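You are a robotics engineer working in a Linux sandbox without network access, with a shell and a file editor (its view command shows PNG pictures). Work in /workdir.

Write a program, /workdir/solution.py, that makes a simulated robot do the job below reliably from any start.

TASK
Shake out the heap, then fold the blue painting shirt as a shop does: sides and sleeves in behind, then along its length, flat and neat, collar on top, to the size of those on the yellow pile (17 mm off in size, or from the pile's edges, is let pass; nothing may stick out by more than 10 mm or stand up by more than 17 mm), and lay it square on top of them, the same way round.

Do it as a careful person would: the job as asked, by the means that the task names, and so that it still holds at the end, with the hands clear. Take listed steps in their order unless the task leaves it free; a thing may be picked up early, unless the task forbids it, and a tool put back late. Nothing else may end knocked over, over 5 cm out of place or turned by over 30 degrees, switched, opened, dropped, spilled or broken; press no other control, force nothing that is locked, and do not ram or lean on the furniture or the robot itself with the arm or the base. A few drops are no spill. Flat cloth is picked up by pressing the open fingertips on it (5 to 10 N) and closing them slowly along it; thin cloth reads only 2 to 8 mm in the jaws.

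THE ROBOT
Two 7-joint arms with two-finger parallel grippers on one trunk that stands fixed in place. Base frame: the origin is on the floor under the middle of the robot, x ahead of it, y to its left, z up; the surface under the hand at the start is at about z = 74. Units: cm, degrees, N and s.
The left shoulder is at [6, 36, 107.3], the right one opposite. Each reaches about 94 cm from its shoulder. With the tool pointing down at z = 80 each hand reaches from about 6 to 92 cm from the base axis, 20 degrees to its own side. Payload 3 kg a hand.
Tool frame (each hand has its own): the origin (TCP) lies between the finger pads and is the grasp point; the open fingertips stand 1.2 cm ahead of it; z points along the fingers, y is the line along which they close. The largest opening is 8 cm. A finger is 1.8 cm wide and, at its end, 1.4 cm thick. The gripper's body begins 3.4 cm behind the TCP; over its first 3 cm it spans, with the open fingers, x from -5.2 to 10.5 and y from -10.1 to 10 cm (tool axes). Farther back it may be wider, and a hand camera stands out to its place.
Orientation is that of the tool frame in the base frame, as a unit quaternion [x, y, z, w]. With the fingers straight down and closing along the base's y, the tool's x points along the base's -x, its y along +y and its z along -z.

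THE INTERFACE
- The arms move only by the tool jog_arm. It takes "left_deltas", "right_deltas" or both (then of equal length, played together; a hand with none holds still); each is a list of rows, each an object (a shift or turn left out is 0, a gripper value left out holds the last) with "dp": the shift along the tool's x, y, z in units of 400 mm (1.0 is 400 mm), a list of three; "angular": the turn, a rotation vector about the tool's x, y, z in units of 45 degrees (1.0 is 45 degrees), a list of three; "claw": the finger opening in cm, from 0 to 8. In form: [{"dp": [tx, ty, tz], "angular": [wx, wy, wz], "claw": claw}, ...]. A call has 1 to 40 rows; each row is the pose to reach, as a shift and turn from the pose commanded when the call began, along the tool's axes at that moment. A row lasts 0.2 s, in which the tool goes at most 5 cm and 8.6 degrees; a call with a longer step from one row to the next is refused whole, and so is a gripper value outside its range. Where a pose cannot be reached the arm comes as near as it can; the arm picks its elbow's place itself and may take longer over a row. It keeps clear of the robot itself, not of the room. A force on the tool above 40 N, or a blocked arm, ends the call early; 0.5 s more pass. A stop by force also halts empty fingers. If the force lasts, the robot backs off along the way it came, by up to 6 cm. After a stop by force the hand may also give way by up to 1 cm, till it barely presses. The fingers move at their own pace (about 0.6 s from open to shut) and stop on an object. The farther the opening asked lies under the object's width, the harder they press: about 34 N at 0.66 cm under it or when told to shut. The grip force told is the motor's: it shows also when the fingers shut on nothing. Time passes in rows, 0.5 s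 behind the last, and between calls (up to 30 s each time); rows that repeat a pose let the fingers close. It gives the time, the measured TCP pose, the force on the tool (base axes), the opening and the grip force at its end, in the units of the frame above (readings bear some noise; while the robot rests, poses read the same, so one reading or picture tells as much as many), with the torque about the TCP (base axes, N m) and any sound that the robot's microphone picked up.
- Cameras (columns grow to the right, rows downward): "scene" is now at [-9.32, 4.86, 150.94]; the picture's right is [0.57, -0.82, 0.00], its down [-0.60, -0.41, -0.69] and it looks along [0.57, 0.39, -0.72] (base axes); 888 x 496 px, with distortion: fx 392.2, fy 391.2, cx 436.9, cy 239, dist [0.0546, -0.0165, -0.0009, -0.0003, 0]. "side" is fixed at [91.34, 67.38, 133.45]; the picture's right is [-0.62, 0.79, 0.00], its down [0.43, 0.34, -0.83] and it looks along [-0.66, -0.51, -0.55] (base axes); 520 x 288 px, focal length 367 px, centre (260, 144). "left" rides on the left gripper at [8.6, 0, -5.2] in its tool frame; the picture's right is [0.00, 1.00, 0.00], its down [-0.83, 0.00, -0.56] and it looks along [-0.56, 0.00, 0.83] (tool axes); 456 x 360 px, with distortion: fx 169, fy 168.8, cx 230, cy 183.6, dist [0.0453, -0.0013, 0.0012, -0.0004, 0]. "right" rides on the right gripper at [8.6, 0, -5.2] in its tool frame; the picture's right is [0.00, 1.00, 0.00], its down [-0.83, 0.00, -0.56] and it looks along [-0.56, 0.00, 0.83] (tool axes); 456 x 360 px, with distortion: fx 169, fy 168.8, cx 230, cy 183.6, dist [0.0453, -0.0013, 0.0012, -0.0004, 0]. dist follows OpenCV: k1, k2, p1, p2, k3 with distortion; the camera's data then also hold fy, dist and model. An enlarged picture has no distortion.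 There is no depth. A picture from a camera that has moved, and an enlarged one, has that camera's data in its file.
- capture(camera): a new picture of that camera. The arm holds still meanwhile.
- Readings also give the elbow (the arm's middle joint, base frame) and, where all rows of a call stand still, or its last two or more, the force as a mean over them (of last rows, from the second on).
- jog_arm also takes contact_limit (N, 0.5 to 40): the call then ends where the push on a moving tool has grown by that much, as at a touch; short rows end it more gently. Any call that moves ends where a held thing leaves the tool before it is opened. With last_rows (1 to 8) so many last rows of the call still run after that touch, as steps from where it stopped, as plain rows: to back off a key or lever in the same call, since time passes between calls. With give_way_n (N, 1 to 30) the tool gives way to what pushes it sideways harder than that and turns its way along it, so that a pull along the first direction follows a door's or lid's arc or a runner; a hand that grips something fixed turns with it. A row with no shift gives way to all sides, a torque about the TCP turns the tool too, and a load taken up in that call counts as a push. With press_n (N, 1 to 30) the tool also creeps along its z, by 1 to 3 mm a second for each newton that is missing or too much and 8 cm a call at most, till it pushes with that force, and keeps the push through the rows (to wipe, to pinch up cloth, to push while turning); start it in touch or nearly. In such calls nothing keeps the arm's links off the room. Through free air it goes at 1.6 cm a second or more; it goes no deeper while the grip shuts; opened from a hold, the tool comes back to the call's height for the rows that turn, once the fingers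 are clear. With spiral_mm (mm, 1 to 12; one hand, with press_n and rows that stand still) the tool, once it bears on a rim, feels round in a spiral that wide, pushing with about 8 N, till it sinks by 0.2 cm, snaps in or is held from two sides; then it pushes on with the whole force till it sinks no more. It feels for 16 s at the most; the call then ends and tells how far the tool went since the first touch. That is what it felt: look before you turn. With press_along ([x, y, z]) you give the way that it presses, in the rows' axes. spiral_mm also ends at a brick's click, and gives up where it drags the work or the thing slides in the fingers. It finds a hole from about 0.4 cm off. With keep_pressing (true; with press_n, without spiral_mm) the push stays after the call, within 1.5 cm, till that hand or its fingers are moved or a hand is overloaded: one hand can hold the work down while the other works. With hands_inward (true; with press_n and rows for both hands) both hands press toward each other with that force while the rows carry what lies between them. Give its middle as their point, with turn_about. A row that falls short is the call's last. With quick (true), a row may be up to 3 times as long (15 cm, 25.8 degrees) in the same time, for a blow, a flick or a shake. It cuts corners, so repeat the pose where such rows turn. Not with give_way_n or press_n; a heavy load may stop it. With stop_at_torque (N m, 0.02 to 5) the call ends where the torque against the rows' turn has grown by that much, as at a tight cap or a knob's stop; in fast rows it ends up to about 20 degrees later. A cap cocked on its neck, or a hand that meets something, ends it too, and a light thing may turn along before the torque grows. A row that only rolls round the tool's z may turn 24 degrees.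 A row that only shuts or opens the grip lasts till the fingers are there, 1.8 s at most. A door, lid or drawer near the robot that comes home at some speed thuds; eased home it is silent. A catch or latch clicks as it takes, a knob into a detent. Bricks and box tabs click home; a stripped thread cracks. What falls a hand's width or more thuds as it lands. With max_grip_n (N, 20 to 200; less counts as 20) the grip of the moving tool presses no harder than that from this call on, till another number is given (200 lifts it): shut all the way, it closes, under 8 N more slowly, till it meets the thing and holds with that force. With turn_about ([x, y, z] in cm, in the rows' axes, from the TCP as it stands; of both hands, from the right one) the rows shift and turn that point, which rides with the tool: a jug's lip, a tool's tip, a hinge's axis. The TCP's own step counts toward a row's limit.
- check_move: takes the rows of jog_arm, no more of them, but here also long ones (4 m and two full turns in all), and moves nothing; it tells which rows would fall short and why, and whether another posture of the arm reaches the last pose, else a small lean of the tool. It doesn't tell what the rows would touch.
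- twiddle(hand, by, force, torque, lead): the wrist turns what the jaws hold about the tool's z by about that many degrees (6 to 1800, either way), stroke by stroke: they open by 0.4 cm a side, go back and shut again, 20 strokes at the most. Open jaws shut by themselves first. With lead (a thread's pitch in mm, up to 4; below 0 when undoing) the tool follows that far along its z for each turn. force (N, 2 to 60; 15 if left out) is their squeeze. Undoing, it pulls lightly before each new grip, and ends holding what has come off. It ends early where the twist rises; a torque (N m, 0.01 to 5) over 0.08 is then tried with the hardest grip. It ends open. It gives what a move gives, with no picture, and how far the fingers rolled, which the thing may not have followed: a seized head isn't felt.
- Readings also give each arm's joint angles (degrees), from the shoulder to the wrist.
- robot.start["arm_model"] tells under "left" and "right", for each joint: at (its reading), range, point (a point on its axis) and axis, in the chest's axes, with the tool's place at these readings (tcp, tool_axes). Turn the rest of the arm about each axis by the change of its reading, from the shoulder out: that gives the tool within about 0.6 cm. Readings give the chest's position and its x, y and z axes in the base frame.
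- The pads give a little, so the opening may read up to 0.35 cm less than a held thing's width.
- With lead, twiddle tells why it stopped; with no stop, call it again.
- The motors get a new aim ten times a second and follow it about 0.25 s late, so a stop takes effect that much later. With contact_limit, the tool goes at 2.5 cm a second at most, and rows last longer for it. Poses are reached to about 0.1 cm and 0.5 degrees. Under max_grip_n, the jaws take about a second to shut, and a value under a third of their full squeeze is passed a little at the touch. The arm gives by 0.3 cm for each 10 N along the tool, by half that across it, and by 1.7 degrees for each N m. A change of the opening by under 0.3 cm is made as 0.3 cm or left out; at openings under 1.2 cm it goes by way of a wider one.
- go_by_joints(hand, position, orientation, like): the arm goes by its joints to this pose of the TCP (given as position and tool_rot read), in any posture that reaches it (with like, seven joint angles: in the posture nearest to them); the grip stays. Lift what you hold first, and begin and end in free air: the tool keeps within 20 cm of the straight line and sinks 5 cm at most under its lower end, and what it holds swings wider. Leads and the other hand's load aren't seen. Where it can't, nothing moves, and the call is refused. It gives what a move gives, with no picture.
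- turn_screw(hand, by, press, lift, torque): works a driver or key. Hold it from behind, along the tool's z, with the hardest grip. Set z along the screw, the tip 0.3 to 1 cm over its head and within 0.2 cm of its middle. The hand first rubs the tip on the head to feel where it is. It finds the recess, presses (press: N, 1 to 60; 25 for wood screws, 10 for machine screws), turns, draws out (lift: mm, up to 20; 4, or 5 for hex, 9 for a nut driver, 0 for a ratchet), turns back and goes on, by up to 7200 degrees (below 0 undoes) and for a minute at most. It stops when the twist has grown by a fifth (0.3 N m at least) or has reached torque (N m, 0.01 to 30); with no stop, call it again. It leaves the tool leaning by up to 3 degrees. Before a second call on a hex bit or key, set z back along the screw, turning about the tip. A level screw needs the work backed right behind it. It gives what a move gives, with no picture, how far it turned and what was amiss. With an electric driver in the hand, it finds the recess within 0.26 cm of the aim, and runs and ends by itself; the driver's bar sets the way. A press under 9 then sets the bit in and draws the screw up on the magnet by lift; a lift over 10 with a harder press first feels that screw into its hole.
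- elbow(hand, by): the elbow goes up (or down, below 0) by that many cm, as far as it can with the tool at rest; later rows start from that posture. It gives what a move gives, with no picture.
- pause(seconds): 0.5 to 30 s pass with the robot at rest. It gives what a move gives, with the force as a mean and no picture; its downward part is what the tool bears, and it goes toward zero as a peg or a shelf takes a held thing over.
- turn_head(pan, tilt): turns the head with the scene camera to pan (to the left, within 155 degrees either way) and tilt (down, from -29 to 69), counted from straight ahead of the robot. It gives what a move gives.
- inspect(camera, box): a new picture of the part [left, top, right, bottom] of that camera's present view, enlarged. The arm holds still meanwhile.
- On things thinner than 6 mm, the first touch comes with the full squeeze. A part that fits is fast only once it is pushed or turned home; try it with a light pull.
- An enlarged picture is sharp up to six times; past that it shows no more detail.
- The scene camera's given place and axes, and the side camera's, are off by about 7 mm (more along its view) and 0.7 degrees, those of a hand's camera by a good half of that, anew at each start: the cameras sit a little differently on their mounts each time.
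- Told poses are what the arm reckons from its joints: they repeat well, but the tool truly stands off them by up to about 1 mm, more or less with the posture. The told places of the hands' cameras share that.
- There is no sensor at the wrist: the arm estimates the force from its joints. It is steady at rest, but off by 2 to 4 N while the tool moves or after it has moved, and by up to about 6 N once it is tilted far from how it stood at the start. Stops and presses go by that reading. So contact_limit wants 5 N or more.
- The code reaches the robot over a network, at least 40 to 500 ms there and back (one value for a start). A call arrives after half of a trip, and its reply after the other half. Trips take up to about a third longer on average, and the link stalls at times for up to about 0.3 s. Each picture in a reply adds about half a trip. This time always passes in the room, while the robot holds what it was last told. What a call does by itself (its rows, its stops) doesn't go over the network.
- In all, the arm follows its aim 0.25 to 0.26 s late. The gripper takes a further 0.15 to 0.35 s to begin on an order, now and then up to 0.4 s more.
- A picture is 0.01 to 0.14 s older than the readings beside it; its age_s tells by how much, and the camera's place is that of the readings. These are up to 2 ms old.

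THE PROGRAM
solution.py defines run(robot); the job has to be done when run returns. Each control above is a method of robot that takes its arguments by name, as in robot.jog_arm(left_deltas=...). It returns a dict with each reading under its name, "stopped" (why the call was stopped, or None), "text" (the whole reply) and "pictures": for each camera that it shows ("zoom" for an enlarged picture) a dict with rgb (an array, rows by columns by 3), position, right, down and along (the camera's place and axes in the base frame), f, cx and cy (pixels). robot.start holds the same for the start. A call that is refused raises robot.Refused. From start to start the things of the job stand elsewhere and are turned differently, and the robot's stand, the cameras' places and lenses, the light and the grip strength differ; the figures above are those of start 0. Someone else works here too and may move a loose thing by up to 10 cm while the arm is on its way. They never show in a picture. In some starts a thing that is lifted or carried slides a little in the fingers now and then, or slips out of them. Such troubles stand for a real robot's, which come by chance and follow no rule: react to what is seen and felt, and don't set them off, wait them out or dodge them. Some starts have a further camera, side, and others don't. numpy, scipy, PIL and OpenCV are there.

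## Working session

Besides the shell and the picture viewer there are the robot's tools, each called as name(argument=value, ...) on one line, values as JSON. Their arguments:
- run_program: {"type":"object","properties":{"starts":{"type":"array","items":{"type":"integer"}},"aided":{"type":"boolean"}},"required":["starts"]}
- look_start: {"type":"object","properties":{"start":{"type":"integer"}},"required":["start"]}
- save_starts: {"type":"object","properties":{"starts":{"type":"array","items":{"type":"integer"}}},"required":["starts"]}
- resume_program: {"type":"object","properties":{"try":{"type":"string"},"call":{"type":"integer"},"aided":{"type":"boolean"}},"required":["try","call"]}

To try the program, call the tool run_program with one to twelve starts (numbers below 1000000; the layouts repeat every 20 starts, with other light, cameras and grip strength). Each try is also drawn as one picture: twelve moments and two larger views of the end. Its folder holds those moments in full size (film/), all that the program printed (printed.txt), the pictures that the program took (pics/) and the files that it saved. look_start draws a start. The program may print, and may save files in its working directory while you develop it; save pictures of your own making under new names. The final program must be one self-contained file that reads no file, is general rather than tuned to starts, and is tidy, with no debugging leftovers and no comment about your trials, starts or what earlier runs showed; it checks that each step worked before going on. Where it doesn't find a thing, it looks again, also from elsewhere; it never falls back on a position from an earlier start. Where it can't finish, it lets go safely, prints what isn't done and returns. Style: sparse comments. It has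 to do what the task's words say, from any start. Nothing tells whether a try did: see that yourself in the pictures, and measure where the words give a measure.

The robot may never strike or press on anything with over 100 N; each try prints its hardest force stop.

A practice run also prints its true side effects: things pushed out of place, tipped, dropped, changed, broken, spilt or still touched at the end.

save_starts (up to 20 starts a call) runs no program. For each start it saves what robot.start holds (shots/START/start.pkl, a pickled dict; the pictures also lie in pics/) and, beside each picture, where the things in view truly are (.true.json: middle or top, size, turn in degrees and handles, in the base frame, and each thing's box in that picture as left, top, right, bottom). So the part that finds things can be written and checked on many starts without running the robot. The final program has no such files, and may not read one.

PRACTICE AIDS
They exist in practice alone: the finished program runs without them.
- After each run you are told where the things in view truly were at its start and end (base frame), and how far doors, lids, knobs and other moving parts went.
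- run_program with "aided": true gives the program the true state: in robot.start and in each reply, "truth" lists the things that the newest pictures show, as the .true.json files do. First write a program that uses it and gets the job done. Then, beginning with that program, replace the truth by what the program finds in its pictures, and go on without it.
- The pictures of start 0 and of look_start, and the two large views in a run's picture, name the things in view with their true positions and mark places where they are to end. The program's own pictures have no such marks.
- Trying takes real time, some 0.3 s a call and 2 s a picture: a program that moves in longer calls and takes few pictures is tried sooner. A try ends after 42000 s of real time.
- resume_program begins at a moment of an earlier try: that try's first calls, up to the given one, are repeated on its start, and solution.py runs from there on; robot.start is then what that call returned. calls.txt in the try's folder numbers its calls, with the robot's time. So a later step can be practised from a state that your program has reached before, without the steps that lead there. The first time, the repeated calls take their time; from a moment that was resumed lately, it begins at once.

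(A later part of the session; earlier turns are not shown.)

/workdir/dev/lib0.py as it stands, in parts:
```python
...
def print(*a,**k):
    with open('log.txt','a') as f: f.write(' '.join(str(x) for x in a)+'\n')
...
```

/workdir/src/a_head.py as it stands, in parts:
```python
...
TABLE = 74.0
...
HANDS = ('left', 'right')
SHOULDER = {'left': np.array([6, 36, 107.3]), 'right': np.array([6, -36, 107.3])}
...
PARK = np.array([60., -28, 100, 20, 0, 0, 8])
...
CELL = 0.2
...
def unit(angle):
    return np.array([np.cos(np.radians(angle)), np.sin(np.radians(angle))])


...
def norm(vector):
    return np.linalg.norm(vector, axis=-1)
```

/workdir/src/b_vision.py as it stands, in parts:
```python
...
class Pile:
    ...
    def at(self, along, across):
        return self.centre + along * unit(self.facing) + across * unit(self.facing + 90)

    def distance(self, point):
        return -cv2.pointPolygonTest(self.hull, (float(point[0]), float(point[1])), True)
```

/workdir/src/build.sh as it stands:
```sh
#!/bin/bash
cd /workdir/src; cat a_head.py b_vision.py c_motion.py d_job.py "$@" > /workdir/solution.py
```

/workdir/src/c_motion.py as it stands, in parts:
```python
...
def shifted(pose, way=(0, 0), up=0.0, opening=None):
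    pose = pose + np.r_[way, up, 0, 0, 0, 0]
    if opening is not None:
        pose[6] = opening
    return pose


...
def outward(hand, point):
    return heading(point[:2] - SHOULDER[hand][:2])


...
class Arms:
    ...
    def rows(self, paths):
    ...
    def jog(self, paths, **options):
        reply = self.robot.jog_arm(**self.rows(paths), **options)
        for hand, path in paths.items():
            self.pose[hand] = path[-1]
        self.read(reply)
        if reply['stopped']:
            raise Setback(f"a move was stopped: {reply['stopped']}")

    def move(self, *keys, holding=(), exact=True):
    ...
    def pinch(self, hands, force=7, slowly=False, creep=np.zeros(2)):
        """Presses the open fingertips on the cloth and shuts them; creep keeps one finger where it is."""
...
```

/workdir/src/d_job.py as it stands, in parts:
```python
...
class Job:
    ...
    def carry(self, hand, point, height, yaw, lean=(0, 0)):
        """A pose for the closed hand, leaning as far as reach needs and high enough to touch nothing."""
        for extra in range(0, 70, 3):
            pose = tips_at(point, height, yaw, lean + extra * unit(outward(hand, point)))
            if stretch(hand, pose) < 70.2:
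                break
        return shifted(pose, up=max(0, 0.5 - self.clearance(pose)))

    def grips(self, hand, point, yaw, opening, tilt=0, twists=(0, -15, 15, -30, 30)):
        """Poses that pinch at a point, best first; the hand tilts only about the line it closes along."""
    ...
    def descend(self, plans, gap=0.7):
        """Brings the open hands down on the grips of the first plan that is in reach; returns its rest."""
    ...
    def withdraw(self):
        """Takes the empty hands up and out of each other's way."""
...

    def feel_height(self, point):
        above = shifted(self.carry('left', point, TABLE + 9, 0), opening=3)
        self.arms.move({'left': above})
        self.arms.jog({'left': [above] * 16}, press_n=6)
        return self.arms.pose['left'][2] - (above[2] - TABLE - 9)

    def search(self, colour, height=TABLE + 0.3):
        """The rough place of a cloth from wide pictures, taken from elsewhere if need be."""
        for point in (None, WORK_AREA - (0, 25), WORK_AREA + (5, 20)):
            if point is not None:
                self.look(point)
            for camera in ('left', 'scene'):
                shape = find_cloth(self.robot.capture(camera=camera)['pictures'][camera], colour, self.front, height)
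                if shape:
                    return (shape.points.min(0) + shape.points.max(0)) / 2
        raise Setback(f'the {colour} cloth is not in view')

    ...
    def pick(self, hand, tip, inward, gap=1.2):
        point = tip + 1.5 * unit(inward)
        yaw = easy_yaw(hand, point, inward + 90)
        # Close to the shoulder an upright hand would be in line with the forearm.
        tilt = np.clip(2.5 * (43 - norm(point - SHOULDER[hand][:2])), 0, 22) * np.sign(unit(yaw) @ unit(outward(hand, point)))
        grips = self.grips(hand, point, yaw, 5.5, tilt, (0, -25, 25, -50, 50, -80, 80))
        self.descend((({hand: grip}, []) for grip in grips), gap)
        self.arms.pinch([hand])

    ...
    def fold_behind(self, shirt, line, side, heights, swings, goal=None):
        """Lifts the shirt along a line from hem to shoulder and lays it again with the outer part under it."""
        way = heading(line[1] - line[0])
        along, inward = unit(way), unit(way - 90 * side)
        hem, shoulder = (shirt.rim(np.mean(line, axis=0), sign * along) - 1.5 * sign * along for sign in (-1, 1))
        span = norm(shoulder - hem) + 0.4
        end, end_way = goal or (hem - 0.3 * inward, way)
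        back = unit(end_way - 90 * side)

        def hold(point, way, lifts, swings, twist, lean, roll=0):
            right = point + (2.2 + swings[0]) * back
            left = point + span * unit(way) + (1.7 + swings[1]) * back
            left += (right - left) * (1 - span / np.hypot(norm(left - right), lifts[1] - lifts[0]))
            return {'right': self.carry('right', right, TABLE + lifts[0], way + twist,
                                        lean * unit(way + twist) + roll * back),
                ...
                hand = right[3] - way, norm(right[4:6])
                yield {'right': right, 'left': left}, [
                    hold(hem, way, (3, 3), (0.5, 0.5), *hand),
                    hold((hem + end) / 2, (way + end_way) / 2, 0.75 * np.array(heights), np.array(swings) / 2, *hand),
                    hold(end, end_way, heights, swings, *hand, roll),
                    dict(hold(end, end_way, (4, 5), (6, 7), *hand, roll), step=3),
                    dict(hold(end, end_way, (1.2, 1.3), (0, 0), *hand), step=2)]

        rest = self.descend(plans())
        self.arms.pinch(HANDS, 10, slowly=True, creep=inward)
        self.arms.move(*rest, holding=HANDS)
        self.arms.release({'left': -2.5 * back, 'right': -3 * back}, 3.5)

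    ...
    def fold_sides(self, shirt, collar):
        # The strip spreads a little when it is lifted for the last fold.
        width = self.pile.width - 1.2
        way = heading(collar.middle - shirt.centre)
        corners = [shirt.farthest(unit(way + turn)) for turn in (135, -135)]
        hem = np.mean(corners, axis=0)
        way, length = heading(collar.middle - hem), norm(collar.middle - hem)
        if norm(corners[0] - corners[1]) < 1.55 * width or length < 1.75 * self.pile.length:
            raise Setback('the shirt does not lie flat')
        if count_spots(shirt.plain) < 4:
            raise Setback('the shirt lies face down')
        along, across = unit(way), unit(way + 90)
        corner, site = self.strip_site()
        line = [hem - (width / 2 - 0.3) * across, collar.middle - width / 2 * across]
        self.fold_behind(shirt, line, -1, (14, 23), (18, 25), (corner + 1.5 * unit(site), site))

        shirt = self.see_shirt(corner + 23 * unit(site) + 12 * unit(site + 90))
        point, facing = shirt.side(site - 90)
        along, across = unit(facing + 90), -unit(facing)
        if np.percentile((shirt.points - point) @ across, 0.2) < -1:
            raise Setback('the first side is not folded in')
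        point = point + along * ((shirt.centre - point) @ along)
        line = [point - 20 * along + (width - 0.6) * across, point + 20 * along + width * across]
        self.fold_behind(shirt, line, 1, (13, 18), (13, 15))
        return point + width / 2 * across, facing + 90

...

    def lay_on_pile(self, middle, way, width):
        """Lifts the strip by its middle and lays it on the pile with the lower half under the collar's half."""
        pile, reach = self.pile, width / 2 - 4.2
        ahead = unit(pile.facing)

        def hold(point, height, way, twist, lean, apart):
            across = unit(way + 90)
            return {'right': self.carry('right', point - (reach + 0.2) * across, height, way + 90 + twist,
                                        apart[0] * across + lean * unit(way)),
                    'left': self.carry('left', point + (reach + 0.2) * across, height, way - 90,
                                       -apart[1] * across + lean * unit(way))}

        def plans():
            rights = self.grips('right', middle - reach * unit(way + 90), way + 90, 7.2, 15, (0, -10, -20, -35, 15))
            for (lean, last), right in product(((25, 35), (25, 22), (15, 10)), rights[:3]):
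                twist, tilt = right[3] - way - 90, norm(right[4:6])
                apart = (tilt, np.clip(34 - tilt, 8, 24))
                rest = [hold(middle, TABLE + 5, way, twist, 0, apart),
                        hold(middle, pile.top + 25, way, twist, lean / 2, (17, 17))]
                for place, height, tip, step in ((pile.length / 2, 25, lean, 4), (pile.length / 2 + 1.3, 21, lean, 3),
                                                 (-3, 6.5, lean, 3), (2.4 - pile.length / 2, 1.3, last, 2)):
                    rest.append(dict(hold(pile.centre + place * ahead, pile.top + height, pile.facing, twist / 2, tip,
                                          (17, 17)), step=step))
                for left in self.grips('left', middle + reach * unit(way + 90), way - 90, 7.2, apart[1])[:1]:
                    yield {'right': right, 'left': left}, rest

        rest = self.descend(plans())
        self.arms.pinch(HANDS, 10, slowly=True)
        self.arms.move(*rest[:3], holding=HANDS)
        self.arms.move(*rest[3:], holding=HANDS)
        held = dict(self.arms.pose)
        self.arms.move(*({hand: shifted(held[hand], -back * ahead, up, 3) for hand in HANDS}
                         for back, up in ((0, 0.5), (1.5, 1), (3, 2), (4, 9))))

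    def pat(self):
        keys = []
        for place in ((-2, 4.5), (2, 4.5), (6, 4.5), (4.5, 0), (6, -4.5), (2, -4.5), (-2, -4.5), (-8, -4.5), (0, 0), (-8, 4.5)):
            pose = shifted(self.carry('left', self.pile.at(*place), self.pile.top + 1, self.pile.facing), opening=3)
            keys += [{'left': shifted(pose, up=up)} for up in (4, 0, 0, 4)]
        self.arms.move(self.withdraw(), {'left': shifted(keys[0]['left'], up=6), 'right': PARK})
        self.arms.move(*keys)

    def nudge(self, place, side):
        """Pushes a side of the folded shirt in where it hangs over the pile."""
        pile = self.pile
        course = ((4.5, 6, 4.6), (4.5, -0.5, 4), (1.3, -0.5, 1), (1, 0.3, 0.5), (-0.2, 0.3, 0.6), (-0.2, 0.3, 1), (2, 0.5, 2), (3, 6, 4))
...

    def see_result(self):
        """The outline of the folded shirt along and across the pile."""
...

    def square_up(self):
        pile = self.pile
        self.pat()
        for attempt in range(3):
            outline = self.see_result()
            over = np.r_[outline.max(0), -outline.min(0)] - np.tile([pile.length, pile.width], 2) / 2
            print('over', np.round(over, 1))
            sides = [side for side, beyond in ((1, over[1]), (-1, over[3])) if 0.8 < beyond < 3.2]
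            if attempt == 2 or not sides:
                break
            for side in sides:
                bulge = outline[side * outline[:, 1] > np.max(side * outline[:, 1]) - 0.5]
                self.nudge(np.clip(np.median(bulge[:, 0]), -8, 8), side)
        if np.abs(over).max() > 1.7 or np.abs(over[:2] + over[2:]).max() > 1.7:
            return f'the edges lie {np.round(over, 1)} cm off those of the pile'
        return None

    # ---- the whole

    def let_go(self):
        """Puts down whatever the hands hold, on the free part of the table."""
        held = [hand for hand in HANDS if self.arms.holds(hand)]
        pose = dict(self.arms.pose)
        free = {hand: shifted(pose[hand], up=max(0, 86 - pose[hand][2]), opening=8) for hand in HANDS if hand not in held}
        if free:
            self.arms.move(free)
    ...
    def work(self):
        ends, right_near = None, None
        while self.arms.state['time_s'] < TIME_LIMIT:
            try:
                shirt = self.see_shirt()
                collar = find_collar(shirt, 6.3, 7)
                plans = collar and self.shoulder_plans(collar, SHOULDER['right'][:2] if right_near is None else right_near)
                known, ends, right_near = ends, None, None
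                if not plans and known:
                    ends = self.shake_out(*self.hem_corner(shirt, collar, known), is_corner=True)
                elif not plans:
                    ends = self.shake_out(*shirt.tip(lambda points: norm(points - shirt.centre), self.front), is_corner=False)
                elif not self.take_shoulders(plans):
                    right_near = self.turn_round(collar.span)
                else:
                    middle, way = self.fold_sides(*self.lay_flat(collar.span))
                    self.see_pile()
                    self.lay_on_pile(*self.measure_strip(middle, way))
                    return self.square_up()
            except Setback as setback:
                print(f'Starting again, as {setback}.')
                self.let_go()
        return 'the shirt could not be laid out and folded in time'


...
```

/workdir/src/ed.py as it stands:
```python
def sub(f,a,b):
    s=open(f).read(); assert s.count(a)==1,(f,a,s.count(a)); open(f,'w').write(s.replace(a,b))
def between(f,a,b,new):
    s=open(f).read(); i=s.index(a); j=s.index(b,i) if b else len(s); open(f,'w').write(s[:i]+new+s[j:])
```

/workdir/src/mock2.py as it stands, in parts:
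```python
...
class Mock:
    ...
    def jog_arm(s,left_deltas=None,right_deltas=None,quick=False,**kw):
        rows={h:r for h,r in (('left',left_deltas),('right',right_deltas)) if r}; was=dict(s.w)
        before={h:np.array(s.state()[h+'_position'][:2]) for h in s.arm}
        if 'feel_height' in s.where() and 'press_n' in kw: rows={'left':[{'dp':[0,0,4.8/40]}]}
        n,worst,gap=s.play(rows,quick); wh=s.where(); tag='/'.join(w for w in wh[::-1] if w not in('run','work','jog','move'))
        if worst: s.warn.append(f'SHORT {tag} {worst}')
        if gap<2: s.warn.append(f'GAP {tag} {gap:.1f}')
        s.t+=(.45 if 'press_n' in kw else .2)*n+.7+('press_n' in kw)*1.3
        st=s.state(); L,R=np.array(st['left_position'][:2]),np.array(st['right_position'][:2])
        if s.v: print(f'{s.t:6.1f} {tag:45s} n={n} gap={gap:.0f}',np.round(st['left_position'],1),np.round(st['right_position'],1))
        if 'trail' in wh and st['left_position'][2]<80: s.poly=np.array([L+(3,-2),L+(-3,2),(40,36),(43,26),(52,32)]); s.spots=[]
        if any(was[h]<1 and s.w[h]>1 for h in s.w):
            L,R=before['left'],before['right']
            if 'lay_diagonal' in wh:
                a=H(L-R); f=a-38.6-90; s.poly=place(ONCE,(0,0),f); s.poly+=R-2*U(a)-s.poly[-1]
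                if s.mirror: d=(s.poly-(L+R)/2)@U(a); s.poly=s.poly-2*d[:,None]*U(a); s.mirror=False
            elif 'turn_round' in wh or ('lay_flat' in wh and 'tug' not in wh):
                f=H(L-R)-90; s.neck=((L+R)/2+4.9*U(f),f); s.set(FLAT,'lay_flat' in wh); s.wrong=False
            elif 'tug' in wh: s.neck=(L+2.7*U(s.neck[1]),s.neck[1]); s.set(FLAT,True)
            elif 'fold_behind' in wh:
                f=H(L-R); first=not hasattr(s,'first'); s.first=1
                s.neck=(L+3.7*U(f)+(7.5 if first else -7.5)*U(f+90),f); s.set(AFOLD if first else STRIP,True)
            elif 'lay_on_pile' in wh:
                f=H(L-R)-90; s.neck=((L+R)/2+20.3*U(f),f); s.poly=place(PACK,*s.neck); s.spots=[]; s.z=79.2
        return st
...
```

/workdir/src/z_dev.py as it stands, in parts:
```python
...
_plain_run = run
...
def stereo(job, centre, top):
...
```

View /workdir/dev/v.jpg

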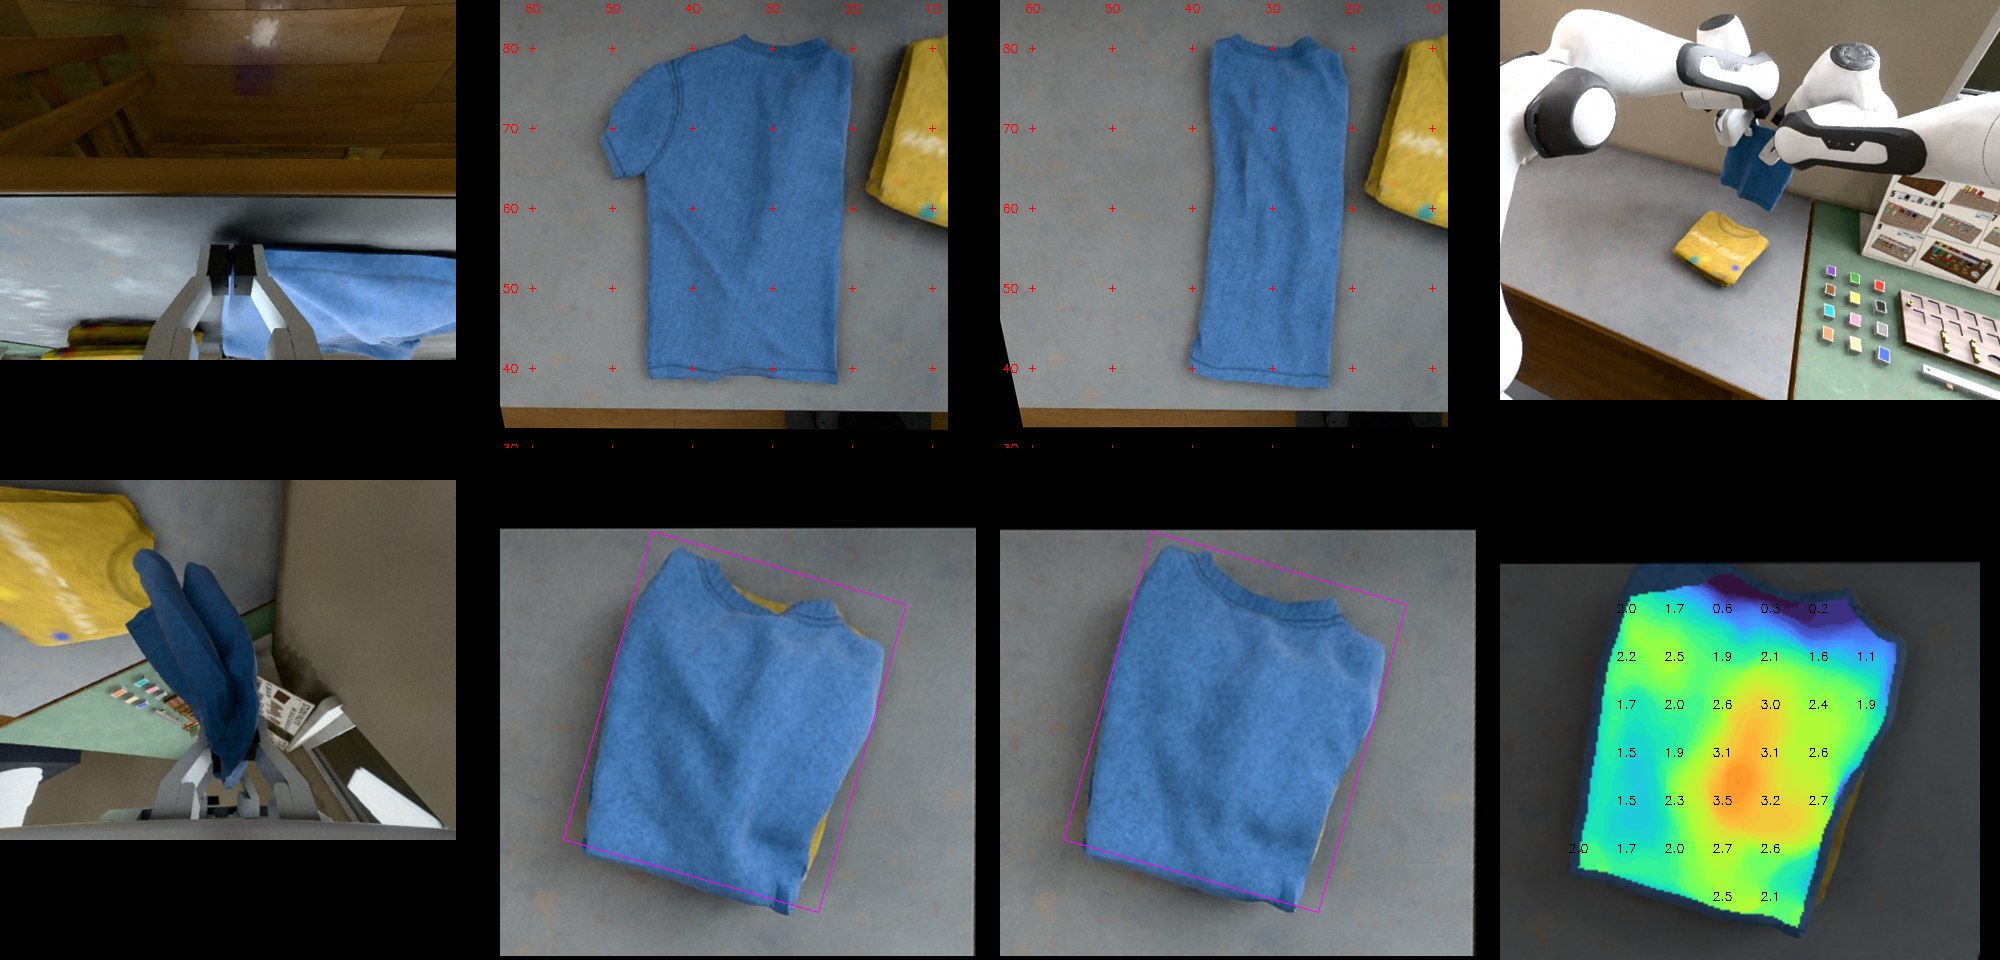

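```bash
cd /workdir/src; python3 - <<'E'
from ed import *
f='d_job.py'
between(f,'    def feel_height','    def search','''    def feel_height(self, point):
        above = shifted(self.carry('left', point, TABLE + 10, 0), opening=3)
        self.arms.move({'left': above})
        with suppress(Setback):
            self.arms.jog({'left': [shifted(above, up=-down) for down in np.arange(0.3, 9.5, 0.3)]}, contact_limit=7)
        return TABLE + 10 - (above[2] - self.arms.pose['left'][2])

''')
sub(f,"goal or (hem - 0.3 * inward, way)","goal or (hem - 0.8 * inward, way)")
sub(f,"width = self.pile.width - 1.2","width = self.pile.width - 0.6")
sub(f,'< 1.55 * width or','< 1.5 * width or')
sub(f,"(2.4 - pile.length / 2, 1.3, last, 2)","(2.6 - pile.length / 2, 1.1, last, 2)")
sub(f,"(width - 0.6) * across, point + 20 * along + width * across]","(width - 0.5) * across, point + 20 * along + (width - 0.1) * across]")
f='mock2.py'
sub(f,"'press_n' in kw: rows={'left':[{'dp':[0,0,4.8/40]}]}","'contact_limit' in kw: rows={'left':rows['left'][:19]}")
E
cat > y_all.py <<'E'

SNAP = {'trail': ['scene'], 'lay_flat': ['scene']}
TIME_LIMIT = 250
_find_collar = find_collar


def find_collar(shape, flank, misfit):
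    best = _find_collar(shape, flank, misfit)
    loose = _find_collar(shape, 0, 30)
    print('   area %.0f' % (shape.mask.sum() * CELL ** 2), 'collar', best and round(best.misfit, 1), 'loose',
          loose and (round(loose.misfit, 1), np.round(loose.flanks, 1).tolist(), np.round(loose.middle).tolist(), round(loose.facing)))
    return best


def stage(robot):
    global Job
    plain = Job
    jobs = []
    Job = lambda robot: jobs.append(plain(robot)) or jobs[0]
    _plain_run(robot)
    job = jobs[0]
    p = job.pile
    print('front', job.front, 'err', job.camera_error, 'pile', p.centre, p.facing, p.length, p.width, p.top)
    if p.distance(job.arms.pose['left']) < 12:
        stereo(job, p.centre, p.top + 2)
E
./build.sh; python3 mock2.py - 0 1 2 3 4 5 6 7 8 9 10 11 12 13 14 15 16 17 18 19 2>&1 | cut -c1-170; ./build.sh z_dev.py y_all.py; python3 mock2.py - 1 | tail -5 | cut -c1-200
```

```text
== start 0
Starting again, as the hands cannot reach the next grip.
Starting again, as the sides are not folded to the size of the pile.
Starting again, as the sides are not folded to the size of the pile.
Not done: the shirt could not be laid out and folded in time.
   time 561 checks 24
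== start 1
over [-0.2 -0.   0.1 -0. ]
The folded shirt lies on the pile.
   time 219 checks 8
== start 2
over [-0.1 -0.   0.  -0. ]
The folded shirt lies on the pile.
   time 221 checks 8
== start 3
over [ 0.  -0.  -0.1 -0. ]
The folded shirt lies on the pile.
   time 219 checks 11
    check lay_on_pile {'left': (1.0, 2.7, 10, [6.0, 33.0, 19.0, 145.0, 8.0, -33.0, -81.0])} gap 5.1
    check lay_on_pile {'left': (1.0, 2.7, 10, [6.0, 33.0, 19.0, 145.0, 8.0, -33.0, -81.0])} gap 4.9
    check lay_on_pile {'left': (1.0, 2.7, 10, [6.0, 33.0, 19.0, 145.0, 8.0, -33.0, -81.0])} gap 5.3
== start 4
over [ 0.  -0.1 -0.1  0. ]
The folded shirt lies on the pile.
   time 220 checks 11
    check lay_on_pile {'left': (3.3, 9.5, 10, [63.0, 28.0, -16.0, 159.0, 15.0, -33.0, -50.0]), 'right': (2.1, 5.6, 10, [62.0, 30.0, -12.0, 152.0, 15.0, -33.0, -54.0])} ga
    check lay_on_pile {'left': (3.3, 9.5, 10, [63.0, 28.0, -16.0, 159.0, 15.0, -33.0, -50.0]), 'right': (2.1, 5.6, 10, [62.0, 30.0, -12.0, 152.0, 15.0, -33.0, -49.0])} ga
    check lay_on_pile {'left': (3.3, 9.5, 10, [63.0, 28.0, -16.0, 159.0, 15.0, -33.0, -50.0]), 'right': (2.1, 5.7, 10, [63.0, 30.0, -12.0, 152.0, 15.0, -33.0, -61.0])} ga
== start 5
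over [ 0.  -0.  -0.1 -0. ]
The folded shirt lies on the pile.
   time 219 checks 11
    check lay_on_pile {'left': (1.2, 3.1, 10, [22.0, 32.0, 7.0, 145.0, 10.0, -33.0, -71.0])} gap 5.1
    check lay_on_pile {'left': (1.2, 3.1, 10, [22.0, 32.0, 7.0, 145.0, 10.0, -33.0, -71.0])} gap 4.9
    check lay_on_pile {'left': (1.2, 3.1, 10, [22.0, 32.0, 7.0, 145.0, 10.0, -33.0, -71.0])} gap 5.3
== start 6
over [ 0.  -0.1 -0.1 -0. ]
The folded shirt lies on the pile.
   time 225 checks 11
    check lay_on_pile {'left': (3.8, 11.6, 11, [17.0, 28.0, 20.0, 158.0, 8.0, -33.0, -78.0])} gap 7.3
    check lay_on_pile {'left': (3.8, 11.6, 11, [17.0, 28.0, 20.0, 158.0, 8.0, -33.0, -78.0])} gap 6.9
    check lay_on_pile {'left': (3.8, 11.6, 11, [17.0, 28.0, 20.0, 158.0, 8.0, -33.0, -78.0])} gap 6.4
    untwist right
    untwist left
== start 7
over [ 0.  -0.1 -0.1 -0. ]
The folded shirt lies on the pile.
   time 220 checks 11
    check lay_on_pile {'right': (0.6, 1.6, 11, [18.0, 34.0, 16.0, 142.0, 11.0, -33.0, -79.0])} gap 7.0
    check lay_on_pile {'right': (0.6, 1.6, 11, [18.0, 33.0, 16.0, 142.0, 11.0, -33.0, -74.0])} gap 6.4
    check lay_on_pile {'right': (0.6, 1.6, 11, [18.0, 34.0, 16.0, 142.0, 11.0, -33.0, -87.0])} gap 6.2
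== start 8
over [-0.  -0.1  0.  -0. ]
The folded shirt lies on the pile.
   time 221 checks 8
== start 9
over [-0.1 -0.   0.1 -0.1]
The folded shirt lies on the pile.
   time 220 checks 8
== start 10
over [-0.  -0.  -0.1  0. ]
The folded shirt lies on the pile.
   time 219 checks 11
    check lay_on_pile {'left': (1.1, 2.8, 10, [36.0, 32.0, -3.0, 146.0, 11.0, -33.0, -63.0])} gap 5.1
    check lay_on_pile {'left': (1.1, 2.8, 10, [36.0, 32.0, -3.0, 146.0, 11.0, -33.0, -63.0])} gap 4.9
    check lay_on_pile {'left': (1.1, 2.8, 10, [36.0, 32.0, -3.0, 146.0, 11.0, -33.0, -63.0])} gap 5.3
== start 11
over [-0.2  0.   0.1 -0. ]
The folded shirt lies on the pile.
   time 220 checks 8
== start 12
Starting again, as the left hand fell short.
Starting again, as the hands cannot reach the next grip.
Starting again, as the hands cannot reach the next grip.
Not done: the shirt could not be laid out and folded in time.
   time 548 checks 38
    check lay_on_pile {'left': (3.7, 11.0, 10, [33.0, 27.0, 7.0, 157.0, 10.0, -33.0, -68.0])} gap 7.4
    check lay_on_pile {'left': (3.7, 11.0, 10, [33.0, 27.0, 7.0, 157.0, 10.0, -33.0, -68.0])} gap 7.0
    check lay_on_pile {'left': (3.7, 11.0, 10, [33.0, 27.0, 7.0, 157.0, 10.0, -33.0, -68.0])} gap 6.4
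    SHORT square_up/pat {'left': (7.7, 29.4, 16, [-98.0, -44.0, 112.0, 124.0, -105.0, -33.0, 119.0])}
    SHORT see_shirt/look {'left': (11.4, 58.6, 11, [-128.0, -36.0, 97.0, 105.0, -135.0, -33.0, 119.0])}
    untwist right
    untwist left
    check fold_behind {} gap -5.0
    check fold_behind {} gap -5.0
    check fold_behind {} gap -4.7
    check fold_behind {} gap -4.7
    check fold_behind {} gap -4.5
== start 13
over [-0.2 -0.1  0.  -0. ]
The folded shirt lies on the pile.
   time 221 checks 8
== start 14
over [-0.  -0.1 -0.1 -0. ]
The folded shirt lies on the pile.
   time 220 checks 11
    check lay_on_pile {'left': (0.7, 1.7, 11, [28.0, 32.0, 5.0, 143.0, 9.0, -33.0, -69.0])} gap 7.2
    check lay_on_pile {'left': (0.7, 1.7, 11, [28.0, 32.0, 5.0, 143.0, 9.0, -33.0, -69.0])} gap 6.7
    check lay_on_pile {'left': (0.7, 1.7, 11, [28.0, 32.0, 5.0, 143.0, 9.0, -33.0, -69.0])} gap 6.4
== start 15
Starting again, as the left hand fell short.
Starting again, as the hands cannot reach the next grip.
Starting again, as the hands cannot reach the next grip.
Not done: the shirt could not be laid out and folded in time.
   time 540 checks 35
    SHORT square_up/pat {'left': (5.6, 26.6, 17, [6.0, 44.0, 30.0, 83.0, 154.0, -33.0, -124.0])}
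    SHORT let_go {'left': (0.8, 2.0, 0, [0.0, 47.0, 40.0, 84.0, 140.0, -33.0, -114.0])}
    SHORT see_shirt/look {'left': (7.4, 57.8, 10, [-47.0, 24.0, 55.0, 95.0, 155.0, -33.0, -163.0])}
    untwist left
    check fold_behind {} gap -5.2
    check fold_behind {} gap -5.2
    check fold_behind {} gap -5.1
    check fold_behind {} gap -5.1
    check fold_behind {} gap -5.0
    check fold_behind {} gap -5.0
    check fold_behind {} gap -5.2
    check fold_behind {} gap -5.2
== start 16
over [-0.  -0.  -0.1 -0. ]
The folded shirt lies on the pile.
   time 222 checks 11
    check lay_on_pile {'left': (3.1, 8.8, 10, [13.0, 30.0, 17.0, 154.0, 8.0, -33.0, -76.0])} gap 5.1
    check lay_on_pile {'left': (3.1, 8.8, 10, [13.0, 30.0, 17.0, 154.0, 8.0, -33.0, -76.0])} gap 5.0
    check lay_on_pile {'left': (3.1, 8.8, 10, [13.0, 30.0, 17.0, 154.0, 8.0, -33.0, -76.0])} gap 5.3
    untwist left
== start 17
over [-0.  -0.1  0.  -0. ]
The folded shirt lies on the pile.
   time 221 checks 8
== start 18
over [ 0.  -0.1 -0.1 -0. ]
The folded shirt lies on the pile.
   time 219 checks 11
    check lay_on_pile {'left': (1.1, 2.8, 10, [-18.0, 37.0, 39.0, 149.0, 8.0, -33.0, -102.0])} gap 5.1
    check lay_on_pile {'left': (1.1, 2.8, 10, [-18.0, 37.0, 39.0, 149.0, 8.0, -33.0, -102.0])} gap 4.9
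    check lay_on_pile {'left': (1.1, 2.8, 10, [-18.0, 37.0, 39.0, 149.0, 8.0, -33.0, -102.0])} gap 5.3
== start 19
over [-0.1 -0.   0.1 -0. ]
The folded shirt lies on the pile.
   time 220 checks 8
#89 t=221.8 r=11 stereo | l [71.2,2.8,103.0] w8.00 F[0,0,0] q[-8,13,102] | r [60.0,-28.0,100.0] w8.00 F[0,0,0] q[-4,0,51] 
  #90 inspect left stereo
#91 t=223.6 r=11 stereo | l [71.2,14.8,103.1] w8.00 F[0,0,0] q[-11,10,90] | r [60.0,-28.0,100.0] w8.00 F[0,0,0] q[-4,0,51] 
  #92 inspect left stereo
   time 224 checks 8
```

```bash
cd /workdir/src; python3 - <<'E'
from ed import *
f='d_job.py'
sub(f,"        tilt = np.clip(2.5 * (43 - norm(point - SHOULDER[hand][:2])), 0, 22) * np.sign(unit(yaw) @ unit(outward(hand, point)))\n",
"        tilt = np.clip(2.5 * (43 - norm(point - SHOULDER[hand][:2])), 0, 22)\n        tilt *= -np.sign(unit(yaw) @ unit(outward(hand, point)))\n")
between(f,'    def lay_on_pile','        rest = self.descend(plans())\n        self.arms.pinch(HANDS, 10, slowly=True)\n','''    def lay_on_pile(self, middle, way, width):
        """Lifts the strip by its middle and lays it on the pile with the lower half under the collar's half."""
        pile, reach = self.pile, width / 2 - 4.2
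        ahead = unit(pile.facing)

        def hold(point, height, way, right, twist, lean, apart):
            across = unit(way + 90)
            return {'right': self.carry('right', point - (right + 0.2) * across, height, way + 90 + twist,
                                        apart[0] * across + lean * unit(way)),
                    'left': self.carry('left', point + (reach + 0.2) * across, height, way - 90,
                                       -apart[1] * across + lean * unit(way))}

        def plans():
            rights = [(offset, grip) for offset in reach + np.arange(3) for grip in self.grips(
                'right', middle - offset * unit(way + 90), way + 90, 7.2, 15, (0, -10, -20, -35, 15))[:2]]
            for (offset, right), (lean, last) in product(rights, ((25, 35), (25, 22), (15, 10))):
                twist, tilt = right[3] - way - 90, norm(right[4:6])
                apart = (tilt, np.clip(34 - tilt, 8, 24))
                rest = [hold(middle, TABLE + 5, way, offset, twist, 0, apart),
                        hold(middle, pile.top + 25, way, offset, twist, lean / 2, (17, 17))]
                for place, height, tip, step in ((pile.length / 2, 25, lean, 4), (pile.length / 2 + 1.3, 21, lean, 3),
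                                                 (-3, 6.5, lean, 3), (2.6 - pile.length / 2, 1.1, last, 2)):
                    key = hold(pile.at(place, 0), pile.top + height, pile.facing, offset, twist / 2, tip, (17, 17))
                    rest.append(dict(key, step=step))
                for left in self.grips('left', middle + reach * unit(way + 90), way - 90, 7.2, apart[1])[:1]:
                    yield {'right': right, 'left': left}, rest

''')
sub(f,'''        self.arms.move(self.withdraw(), {'left': shifted(keys[0]['left'], up=6), 'right': PARK})
        self.arms.move(*keys)
''','''        self.arms.move({'left': shifted(keys[0]['left'], up=5)}, *keys)
''')
between(f,'    def square_up','    # ---- the whole','''    def square_up(self):
        """Pats the shirt flat and pushes in what hangs over; returns how far its edges lie beyond the pile's."""
        pile = self.pile
        for attempt in range(4):
            outline = self.see_result()
            over = np.r_[outline.max(0), -outline.min(0)] - np.tile([pile.length, pile.width], 2) / 2
            print('over', np.round(over, 1))
            sides = [side for side, beyond in ((1, over[1]), (-1, over[3])) if 0.8 < beyond < 3.2]
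            if attempt == 0:
                self.pat()
            elif attempt == 3 or not sides:
                return over
            else:
                for side in sides:
                    bulge = outline[side * outline[:, 1] > np.max(side * outline[:, 1]) - 0.5]
                    self.nudge(np.clip(np.median(bulge[:, 0]), -8, 8), side)

''')
sub(f,'''                    return self.square_up()
''','''                    over = self.square_up()
                    if np.abs(over).max() > 1.7 or np.abs(over[:2] + over[2:]).max() > 1.7:
                        return f'the edges lie {np.round(over, 1)} cm off those of the pile'
                    return None
''')
E
./build.sh; python3 mock2.py - 0 4 6 8 12 15 16 17 2>&1 | cut -c1-170 | grep -v "check lay_on"
```

```text
== start 0
over [-0.1 -0.5  0.   0.5]
over [-0.1 -0.5  0.   0.5]
The folded shirt lies on the pile.
   time 222 checks 8
== start 4
over [ 0.  -0.1 -0.1  0. ]
over [ 0.  -0.1 -0.1  0. ]
The folded shirt lies on the pile.
   time 221 checks 9
== start 6
over [ 0.  -0.1 -0.1 -0. ]
over [ 0.  -0.1 -0.1 -0. ]
The folded shirt lies on the pile.
   time 224 checks 9
    untwist right
== start 8
over [-0.  -0.1  0.  -0. ]
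over [-0.  -0.1  0.  -0. ]
The folded shirt lies on the pile.
   time 223 checks 8
== start 12
over [ 0.1 -0.  -0.1 -0. ]
over [ 0.1 -0.  -0.1 -0. ]
The folded shirt lies on the pile.
   time 226 checks 9
    SHORT square_up/see_result/look {'left': (14.0, 50.5, 18, [-108.0, -33.0, 119.0, 121.0, -104.0, -33.0, 119.0])}
    untwist right
    untwist left
== start 15
over [-0.2 -0.   0.  -0. ]
over [-0.2 -0.   0.  -0. ]
The folded shirt lies on the pile.
   time 223 checks 8
    SHORT square_up/see_result/look {'left': (5.6, 25.6, 10, [2.0, 36.0, 39.0, 86.0, 152.0, -33.0, -169.0])}
    untwist left
== start 16
over [-0.  -0.  -0.1 -0. ]
over [-0.  -0.  -0.1 -0. ]
The folded shirt lies on the pile.
   time 223 checks 9
    untwist left
== start 17
over [-0.  -0.   0.  -0.1]
over [-0.  -0.1  0.  -0. ]
The folded shirt lies on the pile.
   time 221 checks 8
```

```bash
cd /workdir/src; ./build.sh z_dev.py y_all.py
```

```text
(no output)
```

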